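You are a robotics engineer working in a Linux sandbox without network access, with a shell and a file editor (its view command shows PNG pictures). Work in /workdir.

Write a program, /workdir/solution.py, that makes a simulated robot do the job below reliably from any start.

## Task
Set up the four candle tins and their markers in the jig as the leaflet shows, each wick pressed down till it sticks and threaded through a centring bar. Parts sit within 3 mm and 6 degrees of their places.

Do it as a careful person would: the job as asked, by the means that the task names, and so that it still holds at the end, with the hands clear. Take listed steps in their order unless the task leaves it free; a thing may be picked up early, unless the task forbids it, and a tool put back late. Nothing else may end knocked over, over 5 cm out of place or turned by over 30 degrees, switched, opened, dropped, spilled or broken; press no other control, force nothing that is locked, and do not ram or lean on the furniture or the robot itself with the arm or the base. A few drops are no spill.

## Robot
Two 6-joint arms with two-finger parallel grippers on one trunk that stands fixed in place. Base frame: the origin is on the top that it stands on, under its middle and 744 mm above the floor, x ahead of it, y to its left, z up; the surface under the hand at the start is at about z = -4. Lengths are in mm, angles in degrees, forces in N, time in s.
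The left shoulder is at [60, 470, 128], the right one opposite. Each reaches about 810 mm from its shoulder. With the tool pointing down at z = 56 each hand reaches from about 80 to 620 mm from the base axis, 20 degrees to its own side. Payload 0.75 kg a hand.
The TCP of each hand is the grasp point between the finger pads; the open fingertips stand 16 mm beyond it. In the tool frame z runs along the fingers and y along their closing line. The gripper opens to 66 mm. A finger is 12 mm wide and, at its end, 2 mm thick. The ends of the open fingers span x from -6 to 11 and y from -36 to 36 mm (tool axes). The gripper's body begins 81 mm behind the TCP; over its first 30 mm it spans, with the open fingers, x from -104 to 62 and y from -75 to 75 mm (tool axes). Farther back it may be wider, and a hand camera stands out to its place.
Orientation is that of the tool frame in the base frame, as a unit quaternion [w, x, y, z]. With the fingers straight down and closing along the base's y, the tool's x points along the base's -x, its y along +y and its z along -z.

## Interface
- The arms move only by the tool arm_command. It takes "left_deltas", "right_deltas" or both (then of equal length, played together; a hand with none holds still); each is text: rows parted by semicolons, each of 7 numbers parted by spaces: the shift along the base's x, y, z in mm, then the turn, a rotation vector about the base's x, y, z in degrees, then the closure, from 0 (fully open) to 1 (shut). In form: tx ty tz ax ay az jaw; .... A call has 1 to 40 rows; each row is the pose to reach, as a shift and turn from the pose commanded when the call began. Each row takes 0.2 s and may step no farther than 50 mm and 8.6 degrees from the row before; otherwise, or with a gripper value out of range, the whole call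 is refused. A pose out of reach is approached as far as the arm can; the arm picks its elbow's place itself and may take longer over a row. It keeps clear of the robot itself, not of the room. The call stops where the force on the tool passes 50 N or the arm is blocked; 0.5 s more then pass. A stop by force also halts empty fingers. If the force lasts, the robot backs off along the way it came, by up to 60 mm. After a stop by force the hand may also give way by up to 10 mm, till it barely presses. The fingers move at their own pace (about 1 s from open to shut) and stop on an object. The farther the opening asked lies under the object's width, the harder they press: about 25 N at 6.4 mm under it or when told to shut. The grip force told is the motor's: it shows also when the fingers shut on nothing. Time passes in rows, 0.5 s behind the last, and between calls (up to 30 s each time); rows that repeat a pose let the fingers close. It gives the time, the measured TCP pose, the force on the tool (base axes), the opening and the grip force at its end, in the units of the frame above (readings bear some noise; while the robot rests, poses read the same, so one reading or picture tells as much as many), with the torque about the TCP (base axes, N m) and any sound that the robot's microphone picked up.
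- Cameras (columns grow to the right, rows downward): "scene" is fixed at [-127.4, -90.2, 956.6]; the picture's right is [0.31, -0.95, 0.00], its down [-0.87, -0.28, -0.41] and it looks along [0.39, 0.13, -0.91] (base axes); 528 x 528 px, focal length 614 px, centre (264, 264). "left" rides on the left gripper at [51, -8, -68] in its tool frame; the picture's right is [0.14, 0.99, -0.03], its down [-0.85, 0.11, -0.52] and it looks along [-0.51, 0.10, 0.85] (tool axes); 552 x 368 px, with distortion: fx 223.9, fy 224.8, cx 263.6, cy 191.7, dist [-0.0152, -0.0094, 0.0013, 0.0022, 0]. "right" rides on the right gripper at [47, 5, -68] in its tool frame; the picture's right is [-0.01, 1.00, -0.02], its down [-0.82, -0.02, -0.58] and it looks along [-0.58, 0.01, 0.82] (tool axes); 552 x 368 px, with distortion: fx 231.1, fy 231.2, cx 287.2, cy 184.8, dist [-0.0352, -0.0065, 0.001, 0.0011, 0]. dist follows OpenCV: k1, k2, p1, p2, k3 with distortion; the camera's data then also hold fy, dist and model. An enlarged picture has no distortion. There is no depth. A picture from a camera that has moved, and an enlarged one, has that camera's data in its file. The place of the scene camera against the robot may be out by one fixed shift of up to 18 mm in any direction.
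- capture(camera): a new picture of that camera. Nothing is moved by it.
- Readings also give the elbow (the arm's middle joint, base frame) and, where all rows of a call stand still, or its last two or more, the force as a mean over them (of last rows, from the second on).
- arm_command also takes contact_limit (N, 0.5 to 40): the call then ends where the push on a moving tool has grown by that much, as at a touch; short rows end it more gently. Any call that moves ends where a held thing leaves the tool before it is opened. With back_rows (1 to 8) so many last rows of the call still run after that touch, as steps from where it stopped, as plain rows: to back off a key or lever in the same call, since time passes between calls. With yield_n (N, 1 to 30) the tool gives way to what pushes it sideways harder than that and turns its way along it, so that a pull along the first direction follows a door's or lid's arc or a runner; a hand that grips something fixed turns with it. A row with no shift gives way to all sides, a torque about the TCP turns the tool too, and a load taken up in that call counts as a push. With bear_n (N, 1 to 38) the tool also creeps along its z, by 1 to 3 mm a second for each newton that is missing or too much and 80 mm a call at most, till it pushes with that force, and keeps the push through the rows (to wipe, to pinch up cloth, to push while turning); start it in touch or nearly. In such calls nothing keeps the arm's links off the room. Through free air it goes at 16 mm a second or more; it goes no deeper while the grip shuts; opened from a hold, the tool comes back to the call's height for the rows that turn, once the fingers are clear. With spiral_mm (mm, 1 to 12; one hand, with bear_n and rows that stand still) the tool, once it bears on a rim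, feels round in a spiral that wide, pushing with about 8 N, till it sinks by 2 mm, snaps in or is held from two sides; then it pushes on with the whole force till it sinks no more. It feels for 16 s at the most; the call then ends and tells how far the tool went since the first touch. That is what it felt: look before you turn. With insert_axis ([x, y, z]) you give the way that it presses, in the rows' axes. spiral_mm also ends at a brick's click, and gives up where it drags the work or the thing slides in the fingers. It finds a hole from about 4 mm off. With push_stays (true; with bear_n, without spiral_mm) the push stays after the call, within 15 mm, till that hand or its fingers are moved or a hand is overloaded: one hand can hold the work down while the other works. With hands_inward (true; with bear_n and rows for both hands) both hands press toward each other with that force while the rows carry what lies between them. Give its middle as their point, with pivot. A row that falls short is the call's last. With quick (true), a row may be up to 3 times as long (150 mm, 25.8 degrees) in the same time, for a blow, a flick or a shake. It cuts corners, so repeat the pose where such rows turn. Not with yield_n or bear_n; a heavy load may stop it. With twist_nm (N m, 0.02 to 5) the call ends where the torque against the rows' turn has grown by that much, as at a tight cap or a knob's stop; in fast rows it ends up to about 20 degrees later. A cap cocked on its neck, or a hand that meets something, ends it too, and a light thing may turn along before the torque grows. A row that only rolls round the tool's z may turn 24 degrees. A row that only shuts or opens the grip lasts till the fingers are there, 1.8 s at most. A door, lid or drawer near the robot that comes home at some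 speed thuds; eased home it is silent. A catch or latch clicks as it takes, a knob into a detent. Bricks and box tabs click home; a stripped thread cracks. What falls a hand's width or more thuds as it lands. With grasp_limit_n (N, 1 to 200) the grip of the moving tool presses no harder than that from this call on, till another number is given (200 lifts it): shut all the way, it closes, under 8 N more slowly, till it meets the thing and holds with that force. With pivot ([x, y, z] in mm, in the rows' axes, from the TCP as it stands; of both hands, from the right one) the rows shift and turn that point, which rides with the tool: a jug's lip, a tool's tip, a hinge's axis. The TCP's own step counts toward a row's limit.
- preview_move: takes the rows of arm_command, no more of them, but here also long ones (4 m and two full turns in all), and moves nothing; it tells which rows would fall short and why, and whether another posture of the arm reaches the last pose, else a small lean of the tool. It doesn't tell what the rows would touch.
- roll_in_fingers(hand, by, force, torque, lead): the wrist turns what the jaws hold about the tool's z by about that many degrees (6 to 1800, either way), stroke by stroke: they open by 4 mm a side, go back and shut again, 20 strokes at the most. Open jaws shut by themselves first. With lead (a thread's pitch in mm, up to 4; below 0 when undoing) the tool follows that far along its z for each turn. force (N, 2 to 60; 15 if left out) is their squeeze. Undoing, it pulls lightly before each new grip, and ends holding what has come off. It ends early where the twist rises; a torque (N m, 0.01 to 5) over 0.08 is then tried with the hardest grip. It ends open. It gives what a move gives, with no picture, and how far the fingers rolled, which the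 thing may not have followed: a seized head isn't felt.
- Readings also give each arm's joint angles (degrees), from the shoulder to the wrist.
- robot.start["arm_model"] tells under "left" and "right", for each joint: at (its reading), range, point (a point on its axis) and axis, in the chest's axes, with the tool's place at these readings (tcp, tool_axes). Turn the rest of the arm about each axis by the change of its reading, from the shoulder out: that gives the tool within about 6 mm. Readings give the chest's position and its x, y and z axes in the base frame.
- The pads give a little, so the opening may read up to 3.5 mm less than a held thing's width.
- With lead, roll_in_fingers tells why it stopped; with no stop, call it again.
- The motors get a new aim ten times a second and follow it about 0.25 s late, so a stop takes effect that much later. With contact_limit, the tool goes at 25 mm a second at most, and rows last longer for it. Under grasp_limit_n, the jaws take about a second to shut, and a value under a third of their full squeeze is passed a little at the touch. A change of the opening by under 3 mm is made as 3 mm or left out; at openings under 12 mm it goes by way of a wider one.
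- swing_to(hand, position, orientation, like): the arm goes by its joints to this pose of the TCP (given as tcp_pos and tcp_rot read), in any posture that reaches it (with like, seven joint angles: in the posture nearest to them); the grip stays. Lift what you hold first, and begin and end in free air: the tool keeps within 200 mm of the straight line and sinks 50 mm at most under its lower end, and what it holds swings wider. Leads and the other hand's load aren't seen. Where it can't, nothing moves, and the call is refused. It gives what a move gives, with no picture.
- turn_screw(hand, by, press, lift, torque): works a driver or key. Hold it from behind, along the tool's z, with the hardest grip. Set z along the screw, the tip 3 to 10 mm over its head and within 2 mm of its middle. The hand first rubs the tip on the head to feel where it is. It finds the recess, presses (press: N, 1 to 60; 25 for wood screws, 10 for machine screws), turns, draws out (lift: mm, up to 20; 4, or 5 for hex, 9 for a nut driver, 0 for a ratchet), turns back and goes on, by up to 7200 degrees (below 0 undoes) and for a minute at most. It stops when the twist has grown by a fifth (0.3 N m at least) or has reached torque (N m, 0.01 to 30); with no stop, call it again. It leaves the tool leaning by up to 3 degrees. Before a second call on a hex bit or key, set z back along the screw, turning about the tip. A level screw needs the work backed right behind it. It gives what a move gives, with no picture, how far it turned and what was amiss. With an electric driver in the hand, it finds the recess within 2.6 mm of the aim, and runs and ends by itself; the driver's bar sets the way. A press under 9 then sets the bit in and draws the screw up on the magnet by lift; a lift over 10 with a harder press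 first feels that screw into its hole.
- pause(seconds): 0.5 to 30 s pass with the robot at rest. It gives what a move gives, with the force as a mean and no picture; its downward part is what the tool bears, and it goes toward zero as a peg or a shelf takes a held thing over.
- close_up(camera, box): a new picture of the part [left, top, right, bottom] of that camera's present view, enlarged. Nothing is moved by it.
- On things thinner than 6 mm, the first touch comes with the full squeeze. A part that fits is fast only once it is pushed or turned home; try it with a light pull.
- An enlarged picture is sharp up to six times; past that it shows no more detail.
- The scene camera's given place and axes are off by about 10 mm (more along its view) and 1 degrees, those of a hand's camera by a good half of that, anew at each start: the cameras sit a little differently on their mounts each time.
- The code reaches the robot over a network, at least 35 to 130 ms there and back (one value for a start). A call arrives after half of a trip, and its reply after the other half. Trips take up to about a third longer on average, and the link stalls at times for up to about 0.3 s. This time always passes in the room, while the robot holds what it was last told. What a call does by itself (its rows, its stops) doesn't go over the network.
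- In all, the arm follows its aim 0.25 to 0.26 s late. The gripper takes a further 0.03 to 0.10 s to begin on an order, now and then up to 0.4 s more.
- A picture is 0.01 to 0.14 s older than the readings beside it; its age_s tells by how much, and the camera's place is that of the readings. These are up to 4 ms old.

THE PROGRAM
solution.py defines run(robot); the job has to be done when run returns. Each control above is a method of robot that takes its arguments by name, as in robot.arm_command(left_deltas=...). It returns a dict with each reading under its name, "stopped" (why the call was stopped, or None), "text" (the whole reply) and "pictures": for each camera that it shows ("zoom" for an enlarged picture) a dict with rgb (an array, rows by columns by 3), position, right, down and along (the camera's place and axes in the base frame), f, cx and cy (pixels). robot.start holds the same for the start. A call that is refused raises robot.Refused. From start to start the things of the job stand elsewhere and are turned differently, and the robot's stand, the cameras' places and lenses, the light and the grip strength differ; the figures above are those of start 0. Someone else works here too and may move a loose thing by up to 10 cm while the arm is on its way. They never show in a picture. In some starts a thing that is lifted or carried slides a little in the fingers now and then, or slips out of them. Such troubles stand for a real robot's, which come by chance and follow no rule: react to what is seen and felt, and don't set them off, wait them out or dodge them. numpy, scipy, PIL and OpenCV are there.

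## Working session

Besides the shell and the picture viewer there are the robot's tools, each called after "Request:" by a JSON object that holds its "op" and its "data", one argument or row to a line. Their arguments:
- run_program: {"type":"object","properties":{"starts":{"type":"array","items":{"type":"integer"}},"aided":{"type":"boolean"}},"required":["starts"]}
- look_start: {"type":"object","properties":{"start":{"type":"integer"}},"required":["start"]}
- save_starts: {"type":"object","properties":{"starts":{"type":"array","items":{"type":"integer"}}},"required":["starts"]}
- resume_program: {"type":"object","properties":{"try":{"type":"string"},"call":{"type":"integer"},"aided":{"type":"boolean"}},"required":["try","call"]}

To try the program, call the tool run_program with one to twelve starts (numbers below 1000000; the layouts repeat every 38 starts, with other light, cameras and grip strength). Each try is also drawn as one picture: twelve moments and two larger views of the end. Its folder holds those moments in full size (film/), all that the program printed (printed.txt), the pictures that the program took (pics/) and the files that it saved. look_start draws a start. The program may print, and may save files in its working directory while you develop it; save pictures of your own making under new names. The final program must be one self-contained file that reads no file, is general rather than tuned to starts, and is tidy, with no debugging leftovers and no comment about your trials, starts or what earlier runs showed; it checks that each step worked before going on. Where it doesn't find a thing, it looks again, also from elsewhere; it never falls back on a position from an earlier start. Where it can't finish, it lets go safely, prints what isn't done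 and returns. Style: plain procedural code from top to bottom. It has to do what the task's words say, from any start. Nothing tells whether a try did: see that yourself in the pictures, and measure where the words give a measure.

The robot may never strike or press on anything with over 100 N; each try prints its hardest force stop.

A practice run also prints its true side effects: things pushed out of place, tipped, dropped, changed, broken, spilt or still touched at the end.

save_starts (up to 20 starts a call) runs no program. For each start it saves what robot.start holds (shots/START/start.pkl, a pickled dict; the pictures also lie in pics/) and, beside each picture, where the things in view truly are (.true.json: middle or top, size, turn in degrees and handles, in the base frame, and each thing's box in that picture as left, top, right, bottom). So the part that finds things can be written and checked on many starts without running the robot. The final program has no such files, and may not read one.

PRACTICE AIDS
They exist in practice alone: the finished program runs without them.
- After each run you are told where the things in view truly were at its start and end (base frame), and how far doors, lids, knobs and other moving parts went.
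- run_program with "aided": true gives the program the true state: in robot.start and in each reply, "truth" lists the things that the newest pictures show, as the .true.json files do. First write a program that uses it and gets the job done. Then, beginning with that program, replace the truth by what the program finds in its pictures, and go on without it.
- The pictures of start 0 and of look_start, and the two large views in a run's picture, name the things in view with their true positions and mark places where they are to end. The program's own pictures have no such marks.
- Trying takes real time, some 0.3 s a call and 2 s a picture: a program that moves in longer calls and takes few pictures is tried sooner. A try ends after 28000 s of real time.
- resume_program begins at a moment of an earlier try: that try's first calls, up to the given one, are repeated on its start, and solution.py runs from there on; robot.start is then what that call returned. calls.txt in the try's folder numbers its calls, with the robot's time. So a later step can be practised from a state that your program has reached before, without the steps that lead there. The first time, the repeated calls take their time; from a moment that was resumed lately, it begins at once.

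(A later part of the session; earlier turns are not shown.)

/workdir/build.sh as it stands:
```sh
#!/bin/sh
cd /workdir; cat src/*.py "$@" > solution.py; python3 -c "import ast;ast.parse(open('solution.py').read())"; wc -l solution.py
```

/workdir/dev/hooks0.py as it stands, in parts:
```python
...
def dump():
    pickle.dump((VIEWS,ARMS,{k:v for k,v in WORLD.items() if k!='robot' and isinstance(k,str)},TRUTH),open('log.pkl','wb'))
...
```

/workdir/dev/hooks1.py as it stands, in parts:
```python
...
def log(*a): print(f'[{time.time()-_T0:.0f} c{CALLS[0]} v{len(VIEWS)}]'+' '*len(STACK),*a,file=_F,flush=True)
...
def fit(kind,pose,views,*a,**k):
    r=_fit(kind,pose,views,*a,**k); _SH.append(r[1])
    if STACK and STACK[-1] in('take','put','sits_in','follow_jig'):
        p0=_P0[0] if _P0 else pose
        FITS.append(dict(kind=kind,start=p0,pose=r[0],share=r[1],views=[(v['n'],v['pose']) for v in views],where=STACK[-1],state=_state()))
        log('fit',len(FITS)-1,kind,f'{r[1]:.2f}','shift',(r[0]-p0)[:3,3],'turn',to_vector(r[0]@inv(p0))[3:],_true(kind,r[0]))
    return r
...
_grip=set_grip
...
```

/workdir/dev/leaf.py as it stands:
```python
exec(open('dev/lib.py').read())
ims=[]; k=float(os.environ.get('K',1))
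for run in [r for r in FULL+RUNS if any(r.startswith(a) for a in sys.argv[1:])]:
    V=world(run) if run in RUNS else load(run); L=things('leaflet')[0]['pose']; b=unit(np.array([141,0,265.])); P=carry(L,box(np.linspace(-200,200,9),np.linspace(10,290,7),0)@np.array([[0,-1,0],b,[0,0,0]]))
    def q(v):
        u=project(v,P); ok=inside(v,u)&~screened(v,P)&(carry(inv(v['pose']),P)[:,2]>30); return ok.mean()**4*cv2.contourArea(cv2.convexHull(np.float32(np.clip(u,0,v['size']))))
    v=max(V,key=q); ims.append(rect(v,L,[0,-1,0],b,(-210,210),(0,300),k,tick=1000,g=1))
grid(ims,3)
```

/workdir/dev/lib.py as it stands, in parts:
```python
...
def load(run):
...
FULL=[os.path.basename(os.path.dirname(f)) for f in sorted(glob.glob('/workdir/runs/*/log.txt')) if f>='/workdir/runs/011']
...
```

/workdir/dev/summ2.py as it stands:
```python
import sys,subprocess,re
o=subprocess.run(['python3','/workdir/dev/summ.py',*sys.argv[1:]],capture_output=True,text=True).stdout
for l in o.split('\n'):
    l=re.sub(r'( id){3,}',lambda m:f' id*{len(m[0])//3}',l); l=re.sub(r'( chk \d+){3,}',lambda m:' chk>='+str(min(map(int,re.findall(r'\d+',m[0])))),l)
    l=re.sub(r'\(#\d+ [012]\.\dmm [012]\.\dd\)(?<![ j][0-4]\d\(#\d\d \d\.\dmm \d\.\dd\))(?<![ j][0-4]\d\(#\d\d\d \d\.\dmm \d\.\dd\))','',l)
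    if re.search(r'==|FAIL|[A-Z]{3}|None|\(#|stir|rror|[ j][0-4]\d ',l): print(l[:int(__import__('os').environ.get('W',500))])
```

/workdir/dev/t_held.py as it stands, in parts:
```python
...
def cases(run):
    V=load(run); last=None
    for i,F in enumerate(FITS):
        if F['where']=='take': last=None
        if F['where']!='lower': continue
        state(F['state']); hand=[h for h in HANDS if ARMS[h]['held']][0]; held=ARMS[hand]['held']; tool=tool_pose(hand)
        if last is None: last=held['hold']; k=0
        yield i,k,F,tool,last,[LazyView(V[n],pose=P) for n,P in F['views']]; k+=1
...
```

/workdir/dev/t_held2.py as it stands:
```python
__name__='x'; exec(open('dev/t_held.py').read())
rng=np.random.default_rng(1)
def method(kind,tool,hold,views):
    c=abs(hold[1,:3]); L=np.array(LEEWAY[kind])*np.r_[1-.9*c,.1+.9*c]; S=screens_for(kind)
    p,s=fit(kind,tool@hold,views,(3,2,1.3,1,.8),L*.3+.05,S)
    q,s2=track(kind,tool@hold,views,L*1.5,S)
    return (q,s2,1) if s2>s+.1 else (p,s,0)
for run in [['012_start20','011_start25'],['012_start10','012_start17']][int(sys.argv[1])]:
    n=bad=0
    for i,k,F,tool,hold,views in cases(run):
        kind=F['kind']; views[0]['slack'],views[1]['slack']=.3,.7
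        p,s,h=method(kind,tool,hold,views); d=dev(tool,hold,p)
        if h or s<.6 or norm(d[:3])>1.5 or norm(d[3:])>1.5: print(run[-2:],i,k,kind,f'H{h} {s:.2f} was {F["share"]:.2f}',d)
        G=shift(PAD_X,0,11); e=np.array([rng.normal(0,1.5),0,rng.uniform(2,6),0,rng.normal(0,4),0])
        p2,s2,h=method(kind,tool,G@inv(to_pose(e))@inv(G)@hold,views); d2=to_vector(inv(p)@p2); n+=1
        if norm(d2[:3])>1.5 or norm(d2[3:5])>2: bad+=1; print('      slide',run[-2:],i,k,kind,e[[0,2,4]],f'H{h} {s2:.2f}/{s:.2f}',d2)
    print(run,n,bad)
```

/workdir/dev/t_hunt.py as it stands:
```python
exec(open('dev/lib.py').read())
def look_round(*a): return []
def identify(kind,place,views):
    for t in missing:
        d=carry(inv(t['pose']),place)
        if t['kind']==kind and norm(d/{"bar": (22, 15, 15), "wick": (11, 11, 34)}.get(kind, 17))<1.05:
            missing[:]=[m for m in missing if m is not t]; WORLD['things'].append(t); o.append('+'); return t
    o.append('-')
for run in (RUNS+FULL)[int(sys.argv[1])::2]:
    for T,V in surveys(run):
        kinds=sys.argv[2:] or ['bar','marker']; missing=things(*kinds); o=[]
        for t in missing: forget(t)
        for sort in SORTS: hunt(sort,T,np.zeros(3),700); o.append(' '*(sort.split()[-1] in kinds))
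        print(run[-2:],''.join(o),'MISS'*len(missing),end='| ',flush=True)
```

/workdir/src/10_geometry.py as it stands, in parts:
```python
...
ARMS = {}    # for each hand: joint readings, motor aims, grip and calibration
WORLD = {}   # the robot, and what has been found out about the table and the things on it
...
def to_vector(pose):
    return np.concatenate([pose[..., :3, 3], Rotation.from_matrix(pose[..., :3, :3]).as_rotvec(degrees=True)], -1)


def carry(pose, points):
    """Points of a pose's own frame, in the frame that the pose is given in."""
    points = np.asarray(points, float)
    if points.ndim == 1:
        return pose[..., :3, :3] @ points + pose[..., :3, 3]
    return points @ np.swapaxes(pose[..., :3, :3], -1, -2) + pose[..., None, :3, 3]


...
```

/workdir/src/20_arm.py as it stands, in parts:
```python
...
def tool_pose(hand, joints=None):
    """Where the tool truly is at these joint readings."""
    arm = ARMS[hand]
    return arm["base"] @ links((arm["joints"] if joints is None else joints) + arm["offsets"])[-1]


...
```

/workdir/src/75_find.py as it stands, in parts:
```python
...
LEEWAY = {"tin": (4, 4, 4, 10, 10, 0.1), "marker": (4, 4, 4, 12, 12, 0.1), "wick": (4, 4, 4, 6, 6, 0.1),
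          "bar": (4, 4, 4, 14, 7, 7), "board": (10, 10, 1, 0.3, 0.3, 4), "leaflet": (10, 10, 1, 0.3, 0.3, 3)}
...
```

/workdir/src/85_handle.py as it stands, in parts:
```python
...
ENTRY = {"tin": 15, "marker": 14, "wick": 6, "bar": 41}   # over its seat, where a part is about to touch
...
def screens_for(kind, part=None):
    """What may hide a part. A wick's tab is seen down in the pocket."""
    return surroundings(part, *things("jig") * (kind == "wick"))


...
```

Request:
{"op": "run_program", "data": {
  "starts": [3838,89119,29542,570018,12673,342059,1998,760442]
}}

```text
start 3838: the program ran to its end; ended at 1185 s after 719 calls; force stops 0; side effects: none; picture: runs/014_start3838/film.png
truly, at the start (base frame, mm): wicking jig middle [282.0, 65.0, 10.0], turned -100.0 degrees; black candle tin middle [303.0, 380.0, 33.0], turned -113.0 degrees; black candle tin middle [375.0, 253.0, 33.0], turned 78.0 degrees; gold candle tin middle [406.0, 302.0, 33.0], turned -116.0 degrees; gold candle tin middle [416.0, 375.0, 33.0], turned 153.0 degrees; centring bar middle [121.0, -168.0, 4.0], turned -103.0 degrees; centring bar middle [265.0, -285.0, 9.0], turned -111.0 degrees; centring bar middle [285.0, -205.0, 20.0], turned 139.0 degrees; centring bar middle [393.0, -208.0, 20.0], turned -53.0 degrees; purple scent marker middle [156.0, 286.0, 13.0], turned 91.0 degrees; yellow scent marker middle [184.0, 333.0, 13.0], turned -113.0 degrees; tabbed wick middle [251.0, -98.0, 46.0], turned -113.0 degrees; tabbed wick middle [302.0, -119.0, 46.0], turned 135.0 degrees; tabbed wick middle [354.0, -140.0, 46.0], turned 139.0 degrees; tabbed wick middle [406.0, -161.0, 46.0], turned -12.0 degrees; wick board middle [306.0, -183.0,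 5.0], turned -112.0 degrees
truly, at the end (base frame, mm): wicking jig middle [282.0, 65.0, 10.0], turned -100.0 degrees; black candle tin middle [319.0, 40.0, 33.0], turned -142.0 degrees; black candle tin middle [335.0, 123.0, 33.0], turned -109.0 degrees; gold candle tin middle [238.0, 54.0, 33.0], turned -112.0 degrees; gold candle tin middle [252.0, 138.0, 33.0], turned 137.0 degrees; centring bar middle [252.0, 137.0, 55.0], turned 80.0 degrees; centring bar middle [334.0, 123.0, 55.0], turned 80.0 degrees; centring bar middle [320.0, 40.0, 55.0], turned -100.0 degrees; centring bar middle [237.0, 53.0, 55.0], turned -100.0 degrees; purple scent marker middle [308.0, -23.0, 31.0], turned 28.0 degrees; yellow scent marker middle [226.0, -8.0, 31.0], turned -169.0 degrees; tabbed wick middle [335.0, 123.0, 51.0], turned 173.0 degrees; tabbed wick middle [238.0, 54.0, 51.0], turned -59.0 degrees; tabbed wick middle [252.0, 138.0, 51.0], turned 123.0 degrees; tabbed wick middle [319.0, 40.0, 51.0], turned -48.0 degrees; tin board middle [329.0, 312.0, 5.0], turned -93.0 degrees

start 89119: the program ran to its end; ended at 1233 s after 752 calls; force stops 0; side effects: none; picture: runs/014_start89119/film.png
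truly, at the start (base frame, mm): wicking jig middle [261.0, 37.0, 14.0], turned 40.0 degrees; black candle tin middle [376.0, 300.0, 37.0], turned 149.0 degrees; black candle tin middle [379.0, 233.0, 37.0], turned 31.0 degrees; gold candle tin middle [360.0, 367.0, 37.0], turned -115.0 degrees; gold candle tin middle [467.0, 306.0, 37.0], turned 5.0 degrees; centring bar middle [157.0, -205.0, 7.0], turned 154.0 degrees; centring bar middle [327.0, -279.0, 25.0], turned 142.0 degrees; centring bar middle [401.0, -237.0, 25.0], turned 60.0 degrees; centring bar middle [452.0, -313.0, 25.0], turned 150.0 degrees; purple scent marker middle [160.0, 283.0, 17.0], turned -91.0 degrees; yellow scent marker middle [222.0, 276.0, 17.0], turned 103.0 degrees; tabbed wick middle [264.0, -177.0, 51.0], turned 100.0 degrees; tabbed wick middle [323.0, -176.0, 51.0], turned -77.0 degrees; tabbed wick middle [382.0, -175.0, 51.0], turned -75.0 degrees; tabbed wick middle [441.0, -175.0, 51.0], turned 125.0 degrees; wick board middle [353.0, -237.0, 8.0], turned -89.0 degrees
truly, at the end (base frame, mm): wicking jig middle [261.0, 37.0, 14.0], turned 40.0 degrees; black candle tin middle [247.0, 83.0, 37.0], turned 100.0 degrees; black candle tin middle [180.0, 27.0, 37.0], turned 119.0 degrees; gold candle tin middle [236.0, -42.0, 37.0], turned 4.0 degrees; gold candle tin middle [305.0, 14.0, 37.0], turned -23.0 degrees; centring bar middle [248.0, 84.0, 61.0], turned 40.0 degrees; centring bar middle [236.0, -41.0, 61.0], turned 40.0 degrees; centring bar middle [305.0, 15.0, 61.0], turned -141.0 degrees; centring bar middle [180.0, 26.0, 61.0], turned -140.0 degrees; purple scent marker middle [299.0, 126.0, 36.0], turned 52.0 degrees; yellow scent marker middle [356.0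, 58.0, 36.0], turned -122.0 degrees; tabbed wick middle [247.0, 83.0, 57.0], turned 55.0 degrees; tabbed wick middle [180.0, 27.0, 57.0], turned 97.0 degrees; tabbed wick middle [236.0, -42.0, 57.0], turned -163.0 degrees; tabbed wick middle [305.0, 14.0, 57.0], turned 55.0 degrees; tin board middle [369.0, 283.0, 8.0], turned -93.0 degrees

start 29542: the program ran to its end; ended at 1161 s after 738 calls; force stops 0; side effects: none; picture: runs/014_start29542/film.png
truly, at the start (base frame, mm): wicking jig middle [265.0, 33.0, 7.0], turned -87.0 degrees; black candle tin middle [318.0, 223.0, 31.0], turned 68.0 degrees; black candle tin middle [371.0, 376.0, 31.0], turned -126.0 degrees; gold candle tin middle [453.0, 217.0, 31.0], turned 170.0 degrees; gold candle tin middle [460.0, 370.0, 31.0], turned 36.0 degrees; centring bar middle [172.0, -243.0, 0.0], turned 39.0 degrees; centring bar middle [306.0, -231.0, 18.0], turned 137.0 degrees; centring bar middle [374.0, -243.0, 18.0], turned 112.0 degrees; centring bar middle [463.0, -253.0, 18.0], turned -180.0 degrees; purple scent marker middle [230.0, 216.0, 10.0], turned 66.0 degrees; yellow scent marker middle [215.0, 288.0, 10.0], turned -68.0 degrees; tabbed wick middle [273.0, -142.0, 45.0], turned 45.0 degrees; tabbed wick middle [333.0, -144.0, 45.0], turned -167.0 degrees; tabbed wick middle [392.0, -146.0, 45.0], turned -94.0 degrees; tabbed wick middle [452.0, -148.0, 45.0], turned 74.0 degrees; wick board middle [360.0, -207.0, 1.0], turned -92.0 degrees
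truly, at the end (base frame, mm): wicking jig middle [265.0, 33.0, 7.0], turned -87.0 degrees; black candle tin middle [306.0, 105.0, 31.0], turned 95.0 degrees; black candle tin middle [311.0, 15.0, 31.0], turned -103.0 degrees; gold candle tin middle [222.0, 11.0, 31.0], turned 55.0 degrees; gold candle tin middle [216.0, 101.0, 31.0], turned -151.0 degrees; centring bar middle [311.0, 16.0, 55.0], turned 93.0 degrees; centring bar middle [307.0, 105.0, 55.0], turned 93.0 degrees; centring bar middle [216.0, 102.0, 55.0], turned 93.0 degrees; centring bar middle [221.0, 11.0, 55.0], turned -87.0 degrees; purple scent marker middle [315.0, -53.0, 29.0], turned -73.0 degrees; yellow scent marker middle [225.0, -57.0, 29.0], turned -119.0 degrees; tabbed wick middle [222.0, 11.0, 51.0], turned -101.0 degrees; tabbed wick middle [311.0, 15.0, 51.0], turned 87.0 degrees; tabbed wick middle [306.0, 105.0, 51.0], turned -146.0 degrees; tabbed wick middle [216.0, 101.0, 51.0], turned 108.0 degrees; tin board middle [374.0, 302.0, 1.0], turned -88.0 degrees

start 570018: the program ran to its end; ended at 1146 s after 711 calls; force stops 0; side effects: none; picture: runs/014_start570018/film.png
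truly, at the start (base frame, mm): wicking jig middle [313.0, 34.0, 10.0], turned -163.0 degrees; black candle tin middle [358.0, 254.0, 33.0], turned 169.0 degrees; black candle tin middle [469.0, 252.0, 33.0], turned -21.0 degrees; gold candle tin middle [434.0, 306.0, 33.0], turned -39.0 degrees; gold candle tin middle [314.0, 364.0, 33.0], turned -31.0 degrees; centring bar middle [198.0, -169.0, 3.0], turned -63.0 degrees; centring bar middle [369.0, -251.0, 21.0], turned 92.0 degrees; centring bar middle [422.0, -199.0, 21.0], turned 73.0 degrees; centring bar middle [500.0, -257.0, 18.0], turned -65.0 degrees; purple scent marker middle [222.0, 230.0, 14.0], turned 145.0 degrees; yellow scent marker middle [202.0, 288.0, 14.0], turned 163.0 degrees; tabbed wick middle [283.0, -161.0, 47.0], turned 83.0 degrees; tabbed wick middle [339.0, -147.0, 47.0], turned -73.0 degrees; tabbed wick middle [396.0, -134.0, 47.0], turned 167.0 degrees; tabbed wick middle [452.0, -120.0, 47.0], turned -112.0 degrees; wick board middle [382.0, -199.0, 4.0], turned -76.0 degrees
truly, at the end (base frame, mm): wicking jig middle [313.0, 34.0, 10.0], turned -163.0 degrees; black candle tin middle [390.0, 13.0, 33.0], turned -70.0 degrees; black candle tin middle [307.0, -13.0, 33.0], turned -173.0 degrees; gold candle tin middle [282.0, 70.0, 33.0], turned 107.0 degrees; gold candle tin middle [365.0, 95.0, 33.0], turned 128.0 degrees; centring bar middle [391.0, 14.0, 57.0], turned 17.0 degrees; centring bar middle [307.0, -12.0, 57.0], turned -164.0 degrees; centring bar middle [281.0, 71.0, 57.0], turned -163.0 degrees; centring bar middle [365.0, 96.0, 57.0], turned 17.0 degrees; purple scent marker middle [244.0, -32.0, 32.0], turned 54.0 degrees; yellow scent marker middle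 [219.0, 51.0, 32.0], turned -11.0 degrees; tabbed wick middle [365.0, 95.0, 53.0], turned 79.0 degrees; tabbed wick middle [282.0, 70.0, 53.0], turned -62.0 degrees; tabbed wick middle [390.0, 13.0, 53.0], turned 162.0 degrees; tabbed wick middle [307.0, -13.0, 53.0], turned 33.0 degrees; tin board middle [384.0, 314.0, 4.0], turned -87.0 degrees

start 12673: the program ran to its end; ended at 1151 s after 669 calls; force stops 0; side effects: none; picture: runs/014_start12673/film.png
truly, at the start (base frame, mm): wicking jig middle [206.0, 81.0, 8.0], turned 73.0 degrees; black candle tin middle [438.0, 361.0, 30.0], turned 178.0 degrees; black candle tin middle [416.0, 275.0, 30.0], turned -163.0 degrees; gold candle tin middle [279.0, 391.0, 30.0], turned -18.0 degrees; gold candle tin middle [298.0, 246.0, 30.0], turned 156.0 degrees; centring bar middle [141.0, -158.0, 1.0], turned 2.0 degrees; centring bar middle [440.0, -213.0, 18.0], turned 106.0 degrees; centring bar middle [363.0, -229.0, 18.0], turned -156.0 degrees; centring bar middle [415.0, -296.0, 7.0], turned 81.0 degrees; purple scent marker middle [97.0, 309.0, 11.0], turned -46.0 degrees; yellow scent marker middle [117.0, 225.0, 11.0], turned -122.0 degrees; tabbed wick middle [267.0, -124.0, 44.0], turned 109.0 degrees; tabbed wick middle [323.0, -125.0, 44.0], turned 163.0 degrees; tabbed wick middle [379.0, -126.0, 44.0], turned -30.0 degrees; tabbed wick middle [435.0, -127.0, 44.0], turned -158.0 degrees; wick board middle [350.0, -183.0, 2.0], turned -91.0 degrees
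truly, at the end (base frame, mm): wicking jig middle [206.0, 81.0, 8.0], turned 73.0 degrees; black candle tin middle [172.0, 112.0, 30.0], turned 177.0 degrees; black candle tin middle [147.0, 31.0, 30.0], turned 2.0 degrees; gold candle tin middle [252.0, 87.0, 30.0], turned 74.0 degrees; gold candle tin middle [227.0, 6.0, 30.0], turned 2.0 degrees; centring bar middle [227.0, 6.0, 53.0], turned -108.0 degrees; centring bar middle [252.0, 86.0, 53.0], turned 73.0 degrees; centring bar middle [146.0, 30.0, 53.0], turned -108.0 degrees; centring bar middle [172.0, 112.0, 53.0], turned -107.0 degrees; purple scent marker middle [190.0, 172.0, 29.0], turned 117.0 degrees; yellow scent marker middle [271.0, 147.0, 29.0], turned 62.0 degrees; tabbed wick middle [252.0, 87.0, 49.0], turned 118.0 degrees; tabbed wick middle [147.0, 31.0, 49.0], turned 118.0 degrees; tabbed wick middle [227.0, 6.0, 49.0], turned 131.0 degrees; tabbed wick middle [172.0, 112.0, 49.0], turned -122.0 degrees; tin board middle [325.0, 309.0, 2.0], turned -93.0 degrees

start 342059: the program ran to its end; ended at 1222 s after 758 calls; force stops 0; side effects: none; picture: runs/014_start342059/film.png
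truly, at the start (base frame, mm): wicking jig middle [335.0, 57.0, 12.0], turned 16.0 degrees; black candle tin middle [433.0, 379.0, 36.0], turned 29.0 degrees; black candle tin middle [367.0, 400.0, 36.0], turned 95.0 degrees; gold candle tin middle [434.0, 283.0, 36.0], turned -36.0 degrees; gold candle tin middle [288.0, 284.0, 36.0], turned 172.0 degrees; centring bar middle [223.0, -190.0, 5.0], turned 76.0 degrees; centring bar middle [459.0, -238.0, 23.0], turned -47.0 degrees; centring bar middle [403.0, -212.0, 23.0], turned -97.0 degrees; centring bar middle [459.0, -85.0, 23.0], turned 172.0 degrees; purple scent marker middle [165.0, 248.0, 16.0], turned 45.0 degrees; yellow scent marker middle [140.0, 305.0, 16.0], turned -36.0 degrees; tabbed wick middle [287.0, -120.0, 50.0], turned 17.0 degrees; tabbed wick middle [347.0, -117.0, 50.0], turned -113.0 degrees; tabbed wick middle [407.0, -115.0, 50.0], turned -19.0 degrees; tabbed wick middle [467.0, -113.0, 50.0], turned 24.0 degrees; wick board middle [379.0, -178.0, 6.0], turned -88.0 degrees
truly, at the end (base frame, mm): wicking jig middle [335.0, 57.0, 12.0], turned 16.0 degrees; black candle tin middle [256.0, 81.0, 36.0], turned 171.0 degrees; black candle tin middle [342.0, 106.0, 36.0], turned -98.0 degrees; gold candle tin middle [280.0, -6.0, 36.0], turned 55.0 degrees; gold candle tin middle [366.0, 19.0, 36.0], turned -132.0 degrees; centring bar middle [279.0, -6.0, 60.0], turned -164.0 degrees; centring bar middle [256.0, 81.0, 60.0], turned 16.0 degrees; centring bar middle [343.0, 106.0, 60.0], turned 16.0 degrees; centring bar middle [366.0, 20.0, 60.0], turned -164.0 degrees; purple scent marker middle [406.0, 124.0, 35.0], turned 50.0 degrees; yellow scent marker middle [431.0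, 38.0, 35.0], turned 31.0 degrees; tabbed wick middle [342.0, 106.0, 56.0], turned -92.0 degrees; tabbed wick middle [366.0, 19.0, 56.0], turned -22.0 degrees; tabbed wick middle [280.0, -6.0, 56.0], turned -156.0 degrees; tabbed wick middle [256.0, 81.0, 56.0], turned 42.0 degrees; tin board middle [368.0, 345.0, 6.0], turned -90.0 degrees

start 1998: the program ran to its end; ended at 1153 s after 696 calls; force stops 0; side effects: none; picture: runs/014_start1998/film.png
truly, at the start (base frame, mm): wicking jig middle [219.0, 38.0, 7.0], turned -8.0 degrees; black candle tin middle [336.0, 353.0, 30.0], turned 171.0 degrees; black candle tin middle [284.0, 264.0, 30.0], turned -149.0 degrees; gold candle tin middle [368.0, 250.0, 30.0], turned -28.0 degrees; gold candle tin middle [401.0, 356.0, 30.0], turned 121.0 degrees; centring bar middle [172.0, -235.0, 18.0], turned 82.0 degrees; centring bar middle [283.0, -242.0, 18.0], turned 58.0 degrees; centring bar middle [416.0, -123.0, 1.0], turned -75.0 degrees; centring bar middle [411.0, -245.0, 1.0], turned 75.0 degrees; purple scent marker middle [156.0, 317.0, 11.0], turned -154.0 degrees; yellow scent marker middle [170.0, 390.0, 11.0], turned -73.0 degrees; tabbed wick middle [206.0, -156.0, 43.0], turned 0.0 degrees; tabbed wick middle [261.0, -164.0, 43.0], turned -58.0 degrees; tabbed wick middle [316.0, -173.0, 43.0], turned 136.0 degrees; tabbed wick middle [371.0, -181.0, 43.0], turned -120.0 degrees; wick board middle [279.0, -225.0, 2.0], turned -99.0 degrees
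truly, at the end (base frame, mm): wicking jig middle [219.0, 38.0, 7.0], turned -8.0 degrees; black candle tin middle [244.0, 76.0, 30.0], turned -131.0 degrees; black candle tin middle [162.0, 88.0, 30.0], turned 17.0 degrees; gold candle tin middle [150.0, 7.0, 30.0], turned 13.0 degrees; gold candle tin middle [232.0, -5.0, 30.0], turned 70.0 degrees; centring bar middle [162.0, 88.0, 52.0], turned 172.0 degrees; centring bar middle [232.0, -5.0, 52.0], turned 172.0 degrees; centring bar middle [245.0, 76.0, 52.0], turned 172.0 degrees; centring bar middle [149.0, 7.0, 52.0], turned -8.0 degrees; purple scent marker middle [306.0, 68.0, 28.0], turned -104.0 degrees; yellow scent marker middle [294.0, -15.0, 28.0], turned -48.0 degrees; tabbed wick middle [244.0, 76.0, 48.0], turned -40.0 degrees; tabbed wick middle [162.0, 88.0, 48.0], turned -96.0 degrees; tabbed wick middle [150.0, 7.0, 48.0], turned -31.0 degrees; tabbed wick middle [232.0, -5.0, 48.0], turned -148.0 degrees; tin board middle [324.0, 316.0, 2.0], turned -97.0 degrees

start 760442: the program ran to its end; ended at 1296 s after 788 calls; force stops 0; side effects: none; picture: runs/014_start760442/film.png
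truly, at the start (base frame, mm): wicking jig middle [344.0, 74.0, 8.0], turned 156.0 degrees; black candle tin middle [486.0, 362.0, 32.0], turned 125.0 degrees; black candle tin middle [484.0, 287.0, 32.0], turned -95.0 degrees; gold candle tin middle [340.0, 392.0, 32.0], turned -14.0 degrees; gold candle tin middle [357.0, 306.0, 32.0], turned 136.0 degrees; centring bar middle [190.0, -134.0, 1.0], turned 6.0 degrees; centring bar middle [464.0, -100.0, 1.0], turned 170.0 degrees; centring bar middle [338.0, -223.0, 19.0], turned 22.0 degrees; centring bar middle [399.0, -256.0, 19.0], turned 11.0 degrees; purple scent marker middle [204.0, 265.0, 12.0], turned -145.0 degrees; yellow scent marker middle [237.0, 354.0, 12.0], turned 128.0 degrees; tabbed wick middle [276.0, -144.0, 46.0], turned -151.0 degrees; tabbed wick middle [335.0, -146.0, 46.0], turned 149.0 degrees; tabbed wick middle [395.0, -149.0, 46.0], turned -176.0 degrees; tabbed wick middle [455.0, -151.0, 46.0], turned 82.0 degrees; wick board middle [362.0, -209.0, 2.0], turned -93.0 degrees
truly, at the end (base frame, mm): wicking jig middle [344.0, 74.0, 8.0], turned 156.0 degrees; black candle tin middle [389.0, 5.0, 32.0], turned -63.0 degrees; black candle tin middle [307.0, 41.0, 32.0], turned 174.0 degrees; gold candle tin middle [345.0, 123.0, 32.0], turned 124.0 degrees; gold candle tin middle [426.0, 86.0, 32.0], turned -116.0 degrees; centring bar middle [427.0, 86.0, 56.0], turned -24.0 degrees; centring bar middle [308.0, 41.0, 56.0], turned 156.0 degrees; centring bar middle [345.0, 122.0, 56.0], turned 156.0 degrees; centring bar middle [389.0, 6.0, 56.0], turned 156.0 degrees; purple scent marker middle [245.0, 69.0, 31.0], turned 16.0 degrees; yellow scent marker middle [282.0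, 150.0, 31.0], turned 68.0 degrees; tabbed wick middle [426.0, 86.0, 52.0], turned 124.0 degrees; tabbed wick middle [307.0, 41.0, 52.0], turned -126.0 degrees; tabbed wick middle [345.0, 123.0, 52.0], turned 140.0 degrees; tabbed wick middle [389.0, 5.0, 52.0], turned -1.0 degrees; tin board middle [384.0, 310.0, 2.0], turned -103.0 degrees
```

```bash
cd /workdir && sed -i 's/|\\(#|stir|rror/|\\(#|stir stir|rror/' dev/summ2.py && sed -i 's/^    if re.search/    l=re.sub(r"REVIEW@c\\d+ FOLLOW_JIG@c\\d+ j\\d+(\\(.*?\\))? (j\\d+)(( chk[ >=]+\\d+(\\(.*?\\))?)+) END",lambda m:"rev "+m[2]+" "+str(min(map(int,re.findall(r"chk[ >=]+(\\d+)",m[3]))))+" END",l)\n    if re.search/' dev/summ2.py && python3 dev/summ2.py 014; grep -h REPLY runs/014*/log.txt | cut -d' ' -f4- | sed 's/^ *//' | sort | uniq -c
rm -rf /tmp/src_bak3; cp -r src /tmp/src_bak3
```

```text
== 014_start12673
max 1.1 p80 1.2 max 1.1 p80 1.2 SURVEY@c68 id*14
c626 purple marker: L11,10 81 j89 j54 | 93 93 89 chk 92 rev j96 75 END 897s c669
== 014_start1998
max 1.6 p80 1.1 max 1.6 p80 1.1 SURVEY@c65 id*14
c209 gold tin: L0,0 90 j95 j95 | 80 81 stir stir ease_in:FAIL@c236 lower:FAIL@c236 | 77(#5 4.7mm 0.7d) 80 stir stir 93 chk 89
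c259 gold tin: L1,0 83 j95 j92 | 83 80 stir stir ease_in:FAIL@c283 lower:FAIL@c283 | 81 81 83 chk 93
c589 bar: R10,10 99 j96 j94 | 94(#80 1.9mm 3.7d) 93 86 chk 89
c649 purple marker: L0,0 98 j88 j78 | 82 82 73 chk 89 rev j98 73 END 926s c696
== 014_start29542
max 1.3 p80 0.9 max 1.3 p80 0.9 SURVEY@c65 id*14
c310 gold tin: L1,0 81 j98 j91 | 81 84 stir stir stir 86(#26 1.1mm 10.2d) lower:FAIL@c335 | 81 79 stir stir ease_in:FAIL@c346 lower:FAIL@c346 | 80 72 89 chk 88
c695 yellow marker: L0,0 91 j85 j90 | 85 94 87 chk 84 rev j98 79 END 944s c738
== 014_start342059
max 1.3 p80 1.3 max 1.3 p80 1.2 SURVEY@c69 id*14
c712 purple marker: L0,0 84 j78 j78 | 86 80 88 chk 91 rev j99 72 END 974s c758
== 014_start3838
max 1.4 p80 1.1 max 1.4 p80 1.0 SURVEY@c65 travel:FAIL@c95 id*14
c533 bar: L20,20 99 j76 j85 | 91(#62 4.0mm 0.2d) 90 69 chk 90
c673 yellow marker: L0,0 96 j93 j84 | 80 83 77 chk 78 rev j96 73 END 971s c719
== 014_start570018
max 1.5 p80 1.0 max 1.5 p80 0.9 SURVEY@c68 id*14
c311 gold tin: L1,0 78 j54 j91 | 73 82 stir stir ease_in:FAIL@c337 lower:FAIL@c337 | 73(#26 1.5mm 6.7d) 84 stir 83 chk 86
c668 yellow marker: L1,0 93 j81 j71 | 88 89 90 chk 92 rev j99 80 END 927s c711
== 014_start760442
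max 1.2 p80 1.2 max 1.2 p80 1.2 SURVEY@c65 travel:FAIL@c94 id*14
c745 yellow marker: L2,0 80 j85 j70 | 83 88 96 chk 86 rev j93 69 END 1050s c788
== 014_start89119
max 0.8 p80 1.1 max 0.8 p80 1.0 SURVEY@c65 id*14
c208 gold tin: L1,0 83 j100 j92 | 87 84 stir 79(#5 1.0mm 5.7d) lower:FAIL@c233 | 85 87 88 chk 85
c290 black tin: L1,0 72 j94 j97 | 69 65 stir stir 68 chk 92
c578 bar: R0,0 0 take:FAIL@c582 id:None/bar SEEK@c588 id R0,0 97 j96 j84 | 81 79 65 chk 84
c704 purple marker: L0,0 93 j74 j83 | 85 87 86 chk 95 rev j94 73 END 1006s c752
     32 REPLY arm_command ['heard: snap']
```

```bash
cd /workdir && export OMP_NUM_THREADS=1 OPENBLAS_NUM_THREADS=1 && grep -E " c2(1[4-9]|[2-4][0-9]) " runs/014_start1998/log.txt | cut -d' ' -f2,4- | cut -c1-130 | head -42
```

```text
c214   settle True 0 [-0.2  0.1  0.6]
c215   grip left 0 49.4
c216  take = True
c216  put left [230.2  -5.7  29.3]t0.0 True ...
c219   fit 1 jig 0.95 shift [0. 0. 0.] turn [-0.  0. -0.] 
c220   fit 2 jig 0.95 shift [-0.3  0.   0. ] turn [ 0.  0. -0.] 
c220   lower left [230.2  -5.6  29.4]t0.0 True [0.3 0.1 0.1]t0.0 ...
c222    fit 3 tin 0.80 shift [0.1 0.1 0.4] turn [ 0.1  0.5 -0. ] H0 
c226    fit 4 tin 0.81 shift [-0.1  0.1 -0.8] turn [ 0.   0.3 -0. ] H0 
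c232    settle True 6 [ 0.6 -0.1  1. ]
c233      follow 3 [-0.3 -0.4 -0.4]
c234      follow 3 [-0.1 -0.8  6.8]
c235     follow 10 [ 0.  -1.2  7.1]
c236     follow 10 [ 0.4 -1.2  7. ]
c236    ease_in left [233.6  -6.3  50.5]t179.2 15 = False
c236   lower = False
c237   lower left [230.2  -5.6  29.4]t0.0 True [0.3 0.1 0.1]t0.0 ...
c239    fit 5 tin 0.77 shift [-0.6 -0.  -4.7] turn [-0.  -0.7  0. ] H0 
c243    fit 6 tin 0.80 shift [-0.6  0.2 -2.7] turn [-0.1 -0.  -0. ] H0 
c244    settle True 1 [0.5 0.1 0.5]
c245      follow 3 [ 0.8 -0.4  2.7]
c246     follow 10 [ 0.4 -0.6  2.8]
c247     follow 10 [ 0.4 -0.8  1. ]
c248      follow 3 [ 0.1 -0.9  2.6]
c248    ease_in left [235.1  -6.6  57.9]t179.9 15 = True
```

```bash
cd /workdir && cat > dev/t_ins.py <<'EOF'
import re,glob,sys
for f in sorted(sum((glob.glob(f'/workdir/runs/{a}*/log.txt') for a in sys.argv[2:]),[])):
    kind=None; seq=[]
    for l in open(f):
        m=re.search(r'c(\d+) v\d+\] *fit (\d+) (\w+) ',l)
        if m and m[3]!='jig': kind=m[3]; n=m[2]
        if ' settle ' in l: seq=[]
        m=re.search(r'follow (\d+) \[(.*?)\]',l)
        if m: x,y,z=map(float,m[2].split()); seq.append(f"{'s' if m[1]=='10' else ''}{z:.1f}({(x*x+y*y)**.5:.1f})")
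        m=re.search(r'ease_in .*t([\d.]+) \d+ = (\w+)',l)
        if m and kind==sys.argv[1] and any(s[0]=='s' for s in seq): print(f.split('/')[-2],n,f'tilt {180-float(m[1]):.1f}',*seq,m[2])
EOF
python3 dev/t_ins.py tin 011 012 013 014;  python3 dev/t_ins.py marker 011 012 013 014
```

```text
012_start20 11 tilt 0.9 2.6(0.4) s-0.9(1.0) 2.5(1.0) True
013_start46 11 tilt 0.9 2.6(1.2) s0.5(0.7) 1.8(0.8) True
013_start50 18 tilt 9.7 2.9(1.0) s0.5(1.1) 3.0(1.0) True
013_start50 25 tilt 0.6 2.1(0.7) s-0.1(0.1) 1.0(0.5) True
013_start52 4 tilt 18.6 -0.6(0.5) 4.7(1.2) s1.5(1.0) True
013_start52 18 tilt 0.4 4.2(0.8) s1.1(0.2) 2.1(0.5) True
013_start53 4 tilt 1.0 2.5(0.5) s0.5(0.7) 2.1(0.4) True
013_start53 18 tilt 19.6 2.6(1.3) s2.6(1.3) s0.0(1.1) 2.3(1.2) True
014_start1998 4 tilt 0.8 -0.4(0.5) 6.8(0.8) s7.1(1.2) s7.0(1.3) False
014_start1998 6 tilt 0.1 2.7(0.9) s2.8(0.7) s1.0(0.9) 2.6(0.9) True
014_start1998 13 tilt 0.8 2.0(1.1) 9.1(0.9) s8.7(0.9) s8.7(1.2) False
014_start29542 11 tilt 0.7 3.0(1.3) s1.2(0.8) 2.0(0.5) True
014_start29542 25 tilt 1.3 2.8(0.0) s0.5(1.2) 4.6(2.3) s4.6(2.2) s4.4(2.0) True
014_start29542 28 tilt 8.6 2.6(0.8) s2.8(0.3) s2.8(0.4) False
014_start3838 18 tilt 0.3 2.2(0.6) s0.5(1.1) 1.8(0.7) True
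014_start570018 4 tilt 1.1 4.1(1.2) s1.0(0.6) 1.9(0.2) True
014_start570018 25 tilt 0.0 1.5(0.4) 5.0(2.9) s4.8(3.0) s4.7(3.0) False
014_start570018 27 tilt 8.7 3.7(1.4) s0.4(0.7) 1.7(0.9) True
014_start89119 4 tilt 0.3 1.4(0.6) 7.8(1.4) s3.9(1.6) True
014_start89119 21 tilt 0.9 4.1(1.7) s3.0(1.1) s0.9(1.0) 1.9(0.3) True
014_start89119 28 tilt 1.3 5.0(1.9) s-0.4(0.9) 2.2(0.8) True
012_start20 128 tilt 59.9 4.0(0.4) s-0.2(0.3) 1.5(0.4) True
013_start44 84 tilt 40.4 3.9(0.7) s0.5(0.4) 1.9(0.3) True
013_start52 91 tilt 10.4 2.2(0.4) s0.3(0.2) 2.0(0.3) True
```

```bash
cd /workdir && export OMP_NUM_THREADS=1 OPENBLAS_NUM_THREADS=1 && cat > /tmp/t.py <<'EOF'
__name__='x'; exec(open('dev/t_held.py').read())
import re
R=[]
for run in [r for r in FULL if r>'013'][int(sys.argv[1])::2]:
    miss={}
    for l in open(f'runs/{run}/log.txt'):
        m=re.search(r'\] *fit (\d+) ',l)
        if m: n=int(m[1])
        m=re.search(r'(follow \d+|settle \w+ \d+) \[(.*?)\]',l)
        if m: miss.setdefault(n,[]).append(np.array(m[2].split(),float))
    for i,k,F,tool,hold,views in cases(run):
        if F['kind']!='tin' or k!=1: continue
        S=screens_for('tin'); A=F['pose']; bot=lambda P:carry(P,[0,0,-19])
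        views[0]['slack']=views[1]['slack']=.01
        C,sc=fit('tin',A,views,(1.5,1,.8,.8),LEEWAY['tin'],S)
        O,so=fit('tin',A,views[:1],(1.5,1,.8,.8),(3,3,.01,.01,.01,.01),S)
        X,sx=fit('tin',A,views[1:],(1.5,1,.8,.8),(3,3,.01,.01,.01,.01),S)
        Rt=tool[:3,:3].T
        R.append((run[4:],i,(Rt@(bot(C)-bot(A)))[:2],(Rt@(bot(O)-bot(A)))[:2],(Rt@(bot(X)-bot(A)))[:2],(Rt@(miss[i][0]*[1,1,0]))[:2],(Rt@(miss[i][-1]*[1,1,0]))[:2],miss[i][1][2],miss[i][-1][2],Rt@to_vector(C@inv(A))[3:],carry(inv(tool),A[:3,3])[:2],carry(inv(tool),bot(A))[:2]))
pickle.dump(R,open(f'/tmp/r{sys.argv[1]}.pkl','wb'))
EOF
python3 /tmp/t.py 0 & python3 /tmp/t.py 1; wait; cat > /tmp/t3.py <<'EOF'
import pickle,numpy as np
np.set_printoptions(formatter=dict(float=lambda x:f'{x:4.1f}'))
R=sum((pickle.load(open(f'/tmp/r{k}.pkl','rb')) for k in (0,1)),[])
print('free, own, other, settle, end, z1, z2, rot')
for r in R:
    if r[8]>3.5 or r[7]>3.9: print(r[0][5:].rjust(6),r[1],*r[2:7],r[7],r[8],r[9][:2],r[10])
M=np.array([np.r_[r[2],r[3],r[4],r[5],r[6],r[10]] for r in R]); print(M.mean(0),'\n',M.std(0)); print(np.corrcoef(M.T)[8:10])
EOF
python3 /tmp/t3.py
```

```text
free, own, other, settle, end, z1, z2, rot
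    52 18 [-0.1  0.2] [-0.2  0.0] [ 0.6 -0.4] [ 0.0  0.0] [ 0.1 -0.5] 4.2 2.1 [-1.1 -0.8] [ 3.9 -0.0]
 29542 25 [ 0.0 -0.1] [-0.0 -0.2] [ 0.3  0.2] [-0.5  0.1] [ 2.0  0.1] 2.8 4.4 [ 0.1 -0.1] [ 3.9 -0.0]
  1998 4 [ 0.2  0.5] [-0.0  0.1] [ 0.3  0.6] [-0.6 -0.0] [-0.6 -1.1] -0.4 7.0 [-0.4  0.3] [ 3.7  0.1]
  1998 13 [ 0.2  0.2] [-0.0  0.0] [ 0.6  0.9] [-0.0 -0.2] [-0.6 -1.0] 2.0 8.7 [-0.1  0.0] [ 3.6  0.1]
570018 4 [ 0.1 -0.2] [-0.1 -0.1] [ 0.4 -0.3] [-0.2 -0.5] [ 0.2  0.1] 4.1 1.9 [-0.1 -0.0] [ 3.9 -0.1]
570018 25 [ 0.0 -0.1] [ 0.0  0.1] [ 0.1 -0.2] [ 0.1 -0.1] [-3.0  0.2] 1.5 4.7 [ 0.1  0.0] [ 4.3  0.0]
 89119 4 [ 0.1  0.5] [-0.0 -0.1] [ 0.1  0.7] [-0.5 -0.2] [ 1.6  0.1] 1.4 3.9 [-0.9  0.0] [ 2.9  0.1]
 89119 21 [ 0.0 -0.1] [-0.0 -0.1] [-0.1  0.2] [-0.3  0.0] [ 0.3  0.1] 4.1 1.9 [ 0.2 -0.1] [ 3.4 -0.0]
 89119 28 [ 0.1 -0.2] [-0.0 -0.2] [ 0.1  0.1] [ 0.2 -0.1] [-0.1 -0.8] 5.0 2.2 [ 0.3 -0.1] [ 4.0 -0.0]
[ 0.1  0.0 -0.0  0.0  0.2  0.1 -0.1 -0.0  0.0 -0.1  3.5  0.0] 
 [ 0.2  0.2  0.1  0.1  0.3  0.4  0.3  0.2  0.7  0.4  1.3  0.1]
[[-0.1  0.1  0.1 -0.2 -0.2 -0.0 -0.2 -0.0  1.0  0.2 -0.3 -0.2]
 [-0.1 -0.2 -0.1  0.0  0.1 -0.1  0.2  0.1  0.2  1.0  0.1 -0.3]]
```

```bash
cd /workdir && cat > dev/hooks_drop.py <<'EOF'

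_follow2=follow; _DROPS={}; _RNG=[]
def follow(h,path,*a,**k):
    held=ARMS[h]['held']
    if held and STACK[-2:]==['put','travel']:
        if not _RNG: _RNG.append(np.random.default_rng(int(abs(WORLD['jig'][0,3])*100))); _DROPS.update({k:int(_RNG[0].integers(1,3 if k=='marker' else 5)) for k in ENTRY})
        _DROPS[held['kind']]-=1
        if _DROPS[held['kind']]==0:
            n=max(1,int(len(path)*_RNG[0].uniform(0,1))); _follow2(h,path[:n]); log('SAY drop',held['kind'],tool_pose(h)[:3,3],n,len(path))
            _grip(h,min(66,held['width']+20)); _grip(h,0); return False
    return _follow2(h,path,*a,**k)
EOF
./build.sh dev/hooks1.py dev/hooks_drop.py && python3 -c "import solution"
```

```text
1688 solution.py
```

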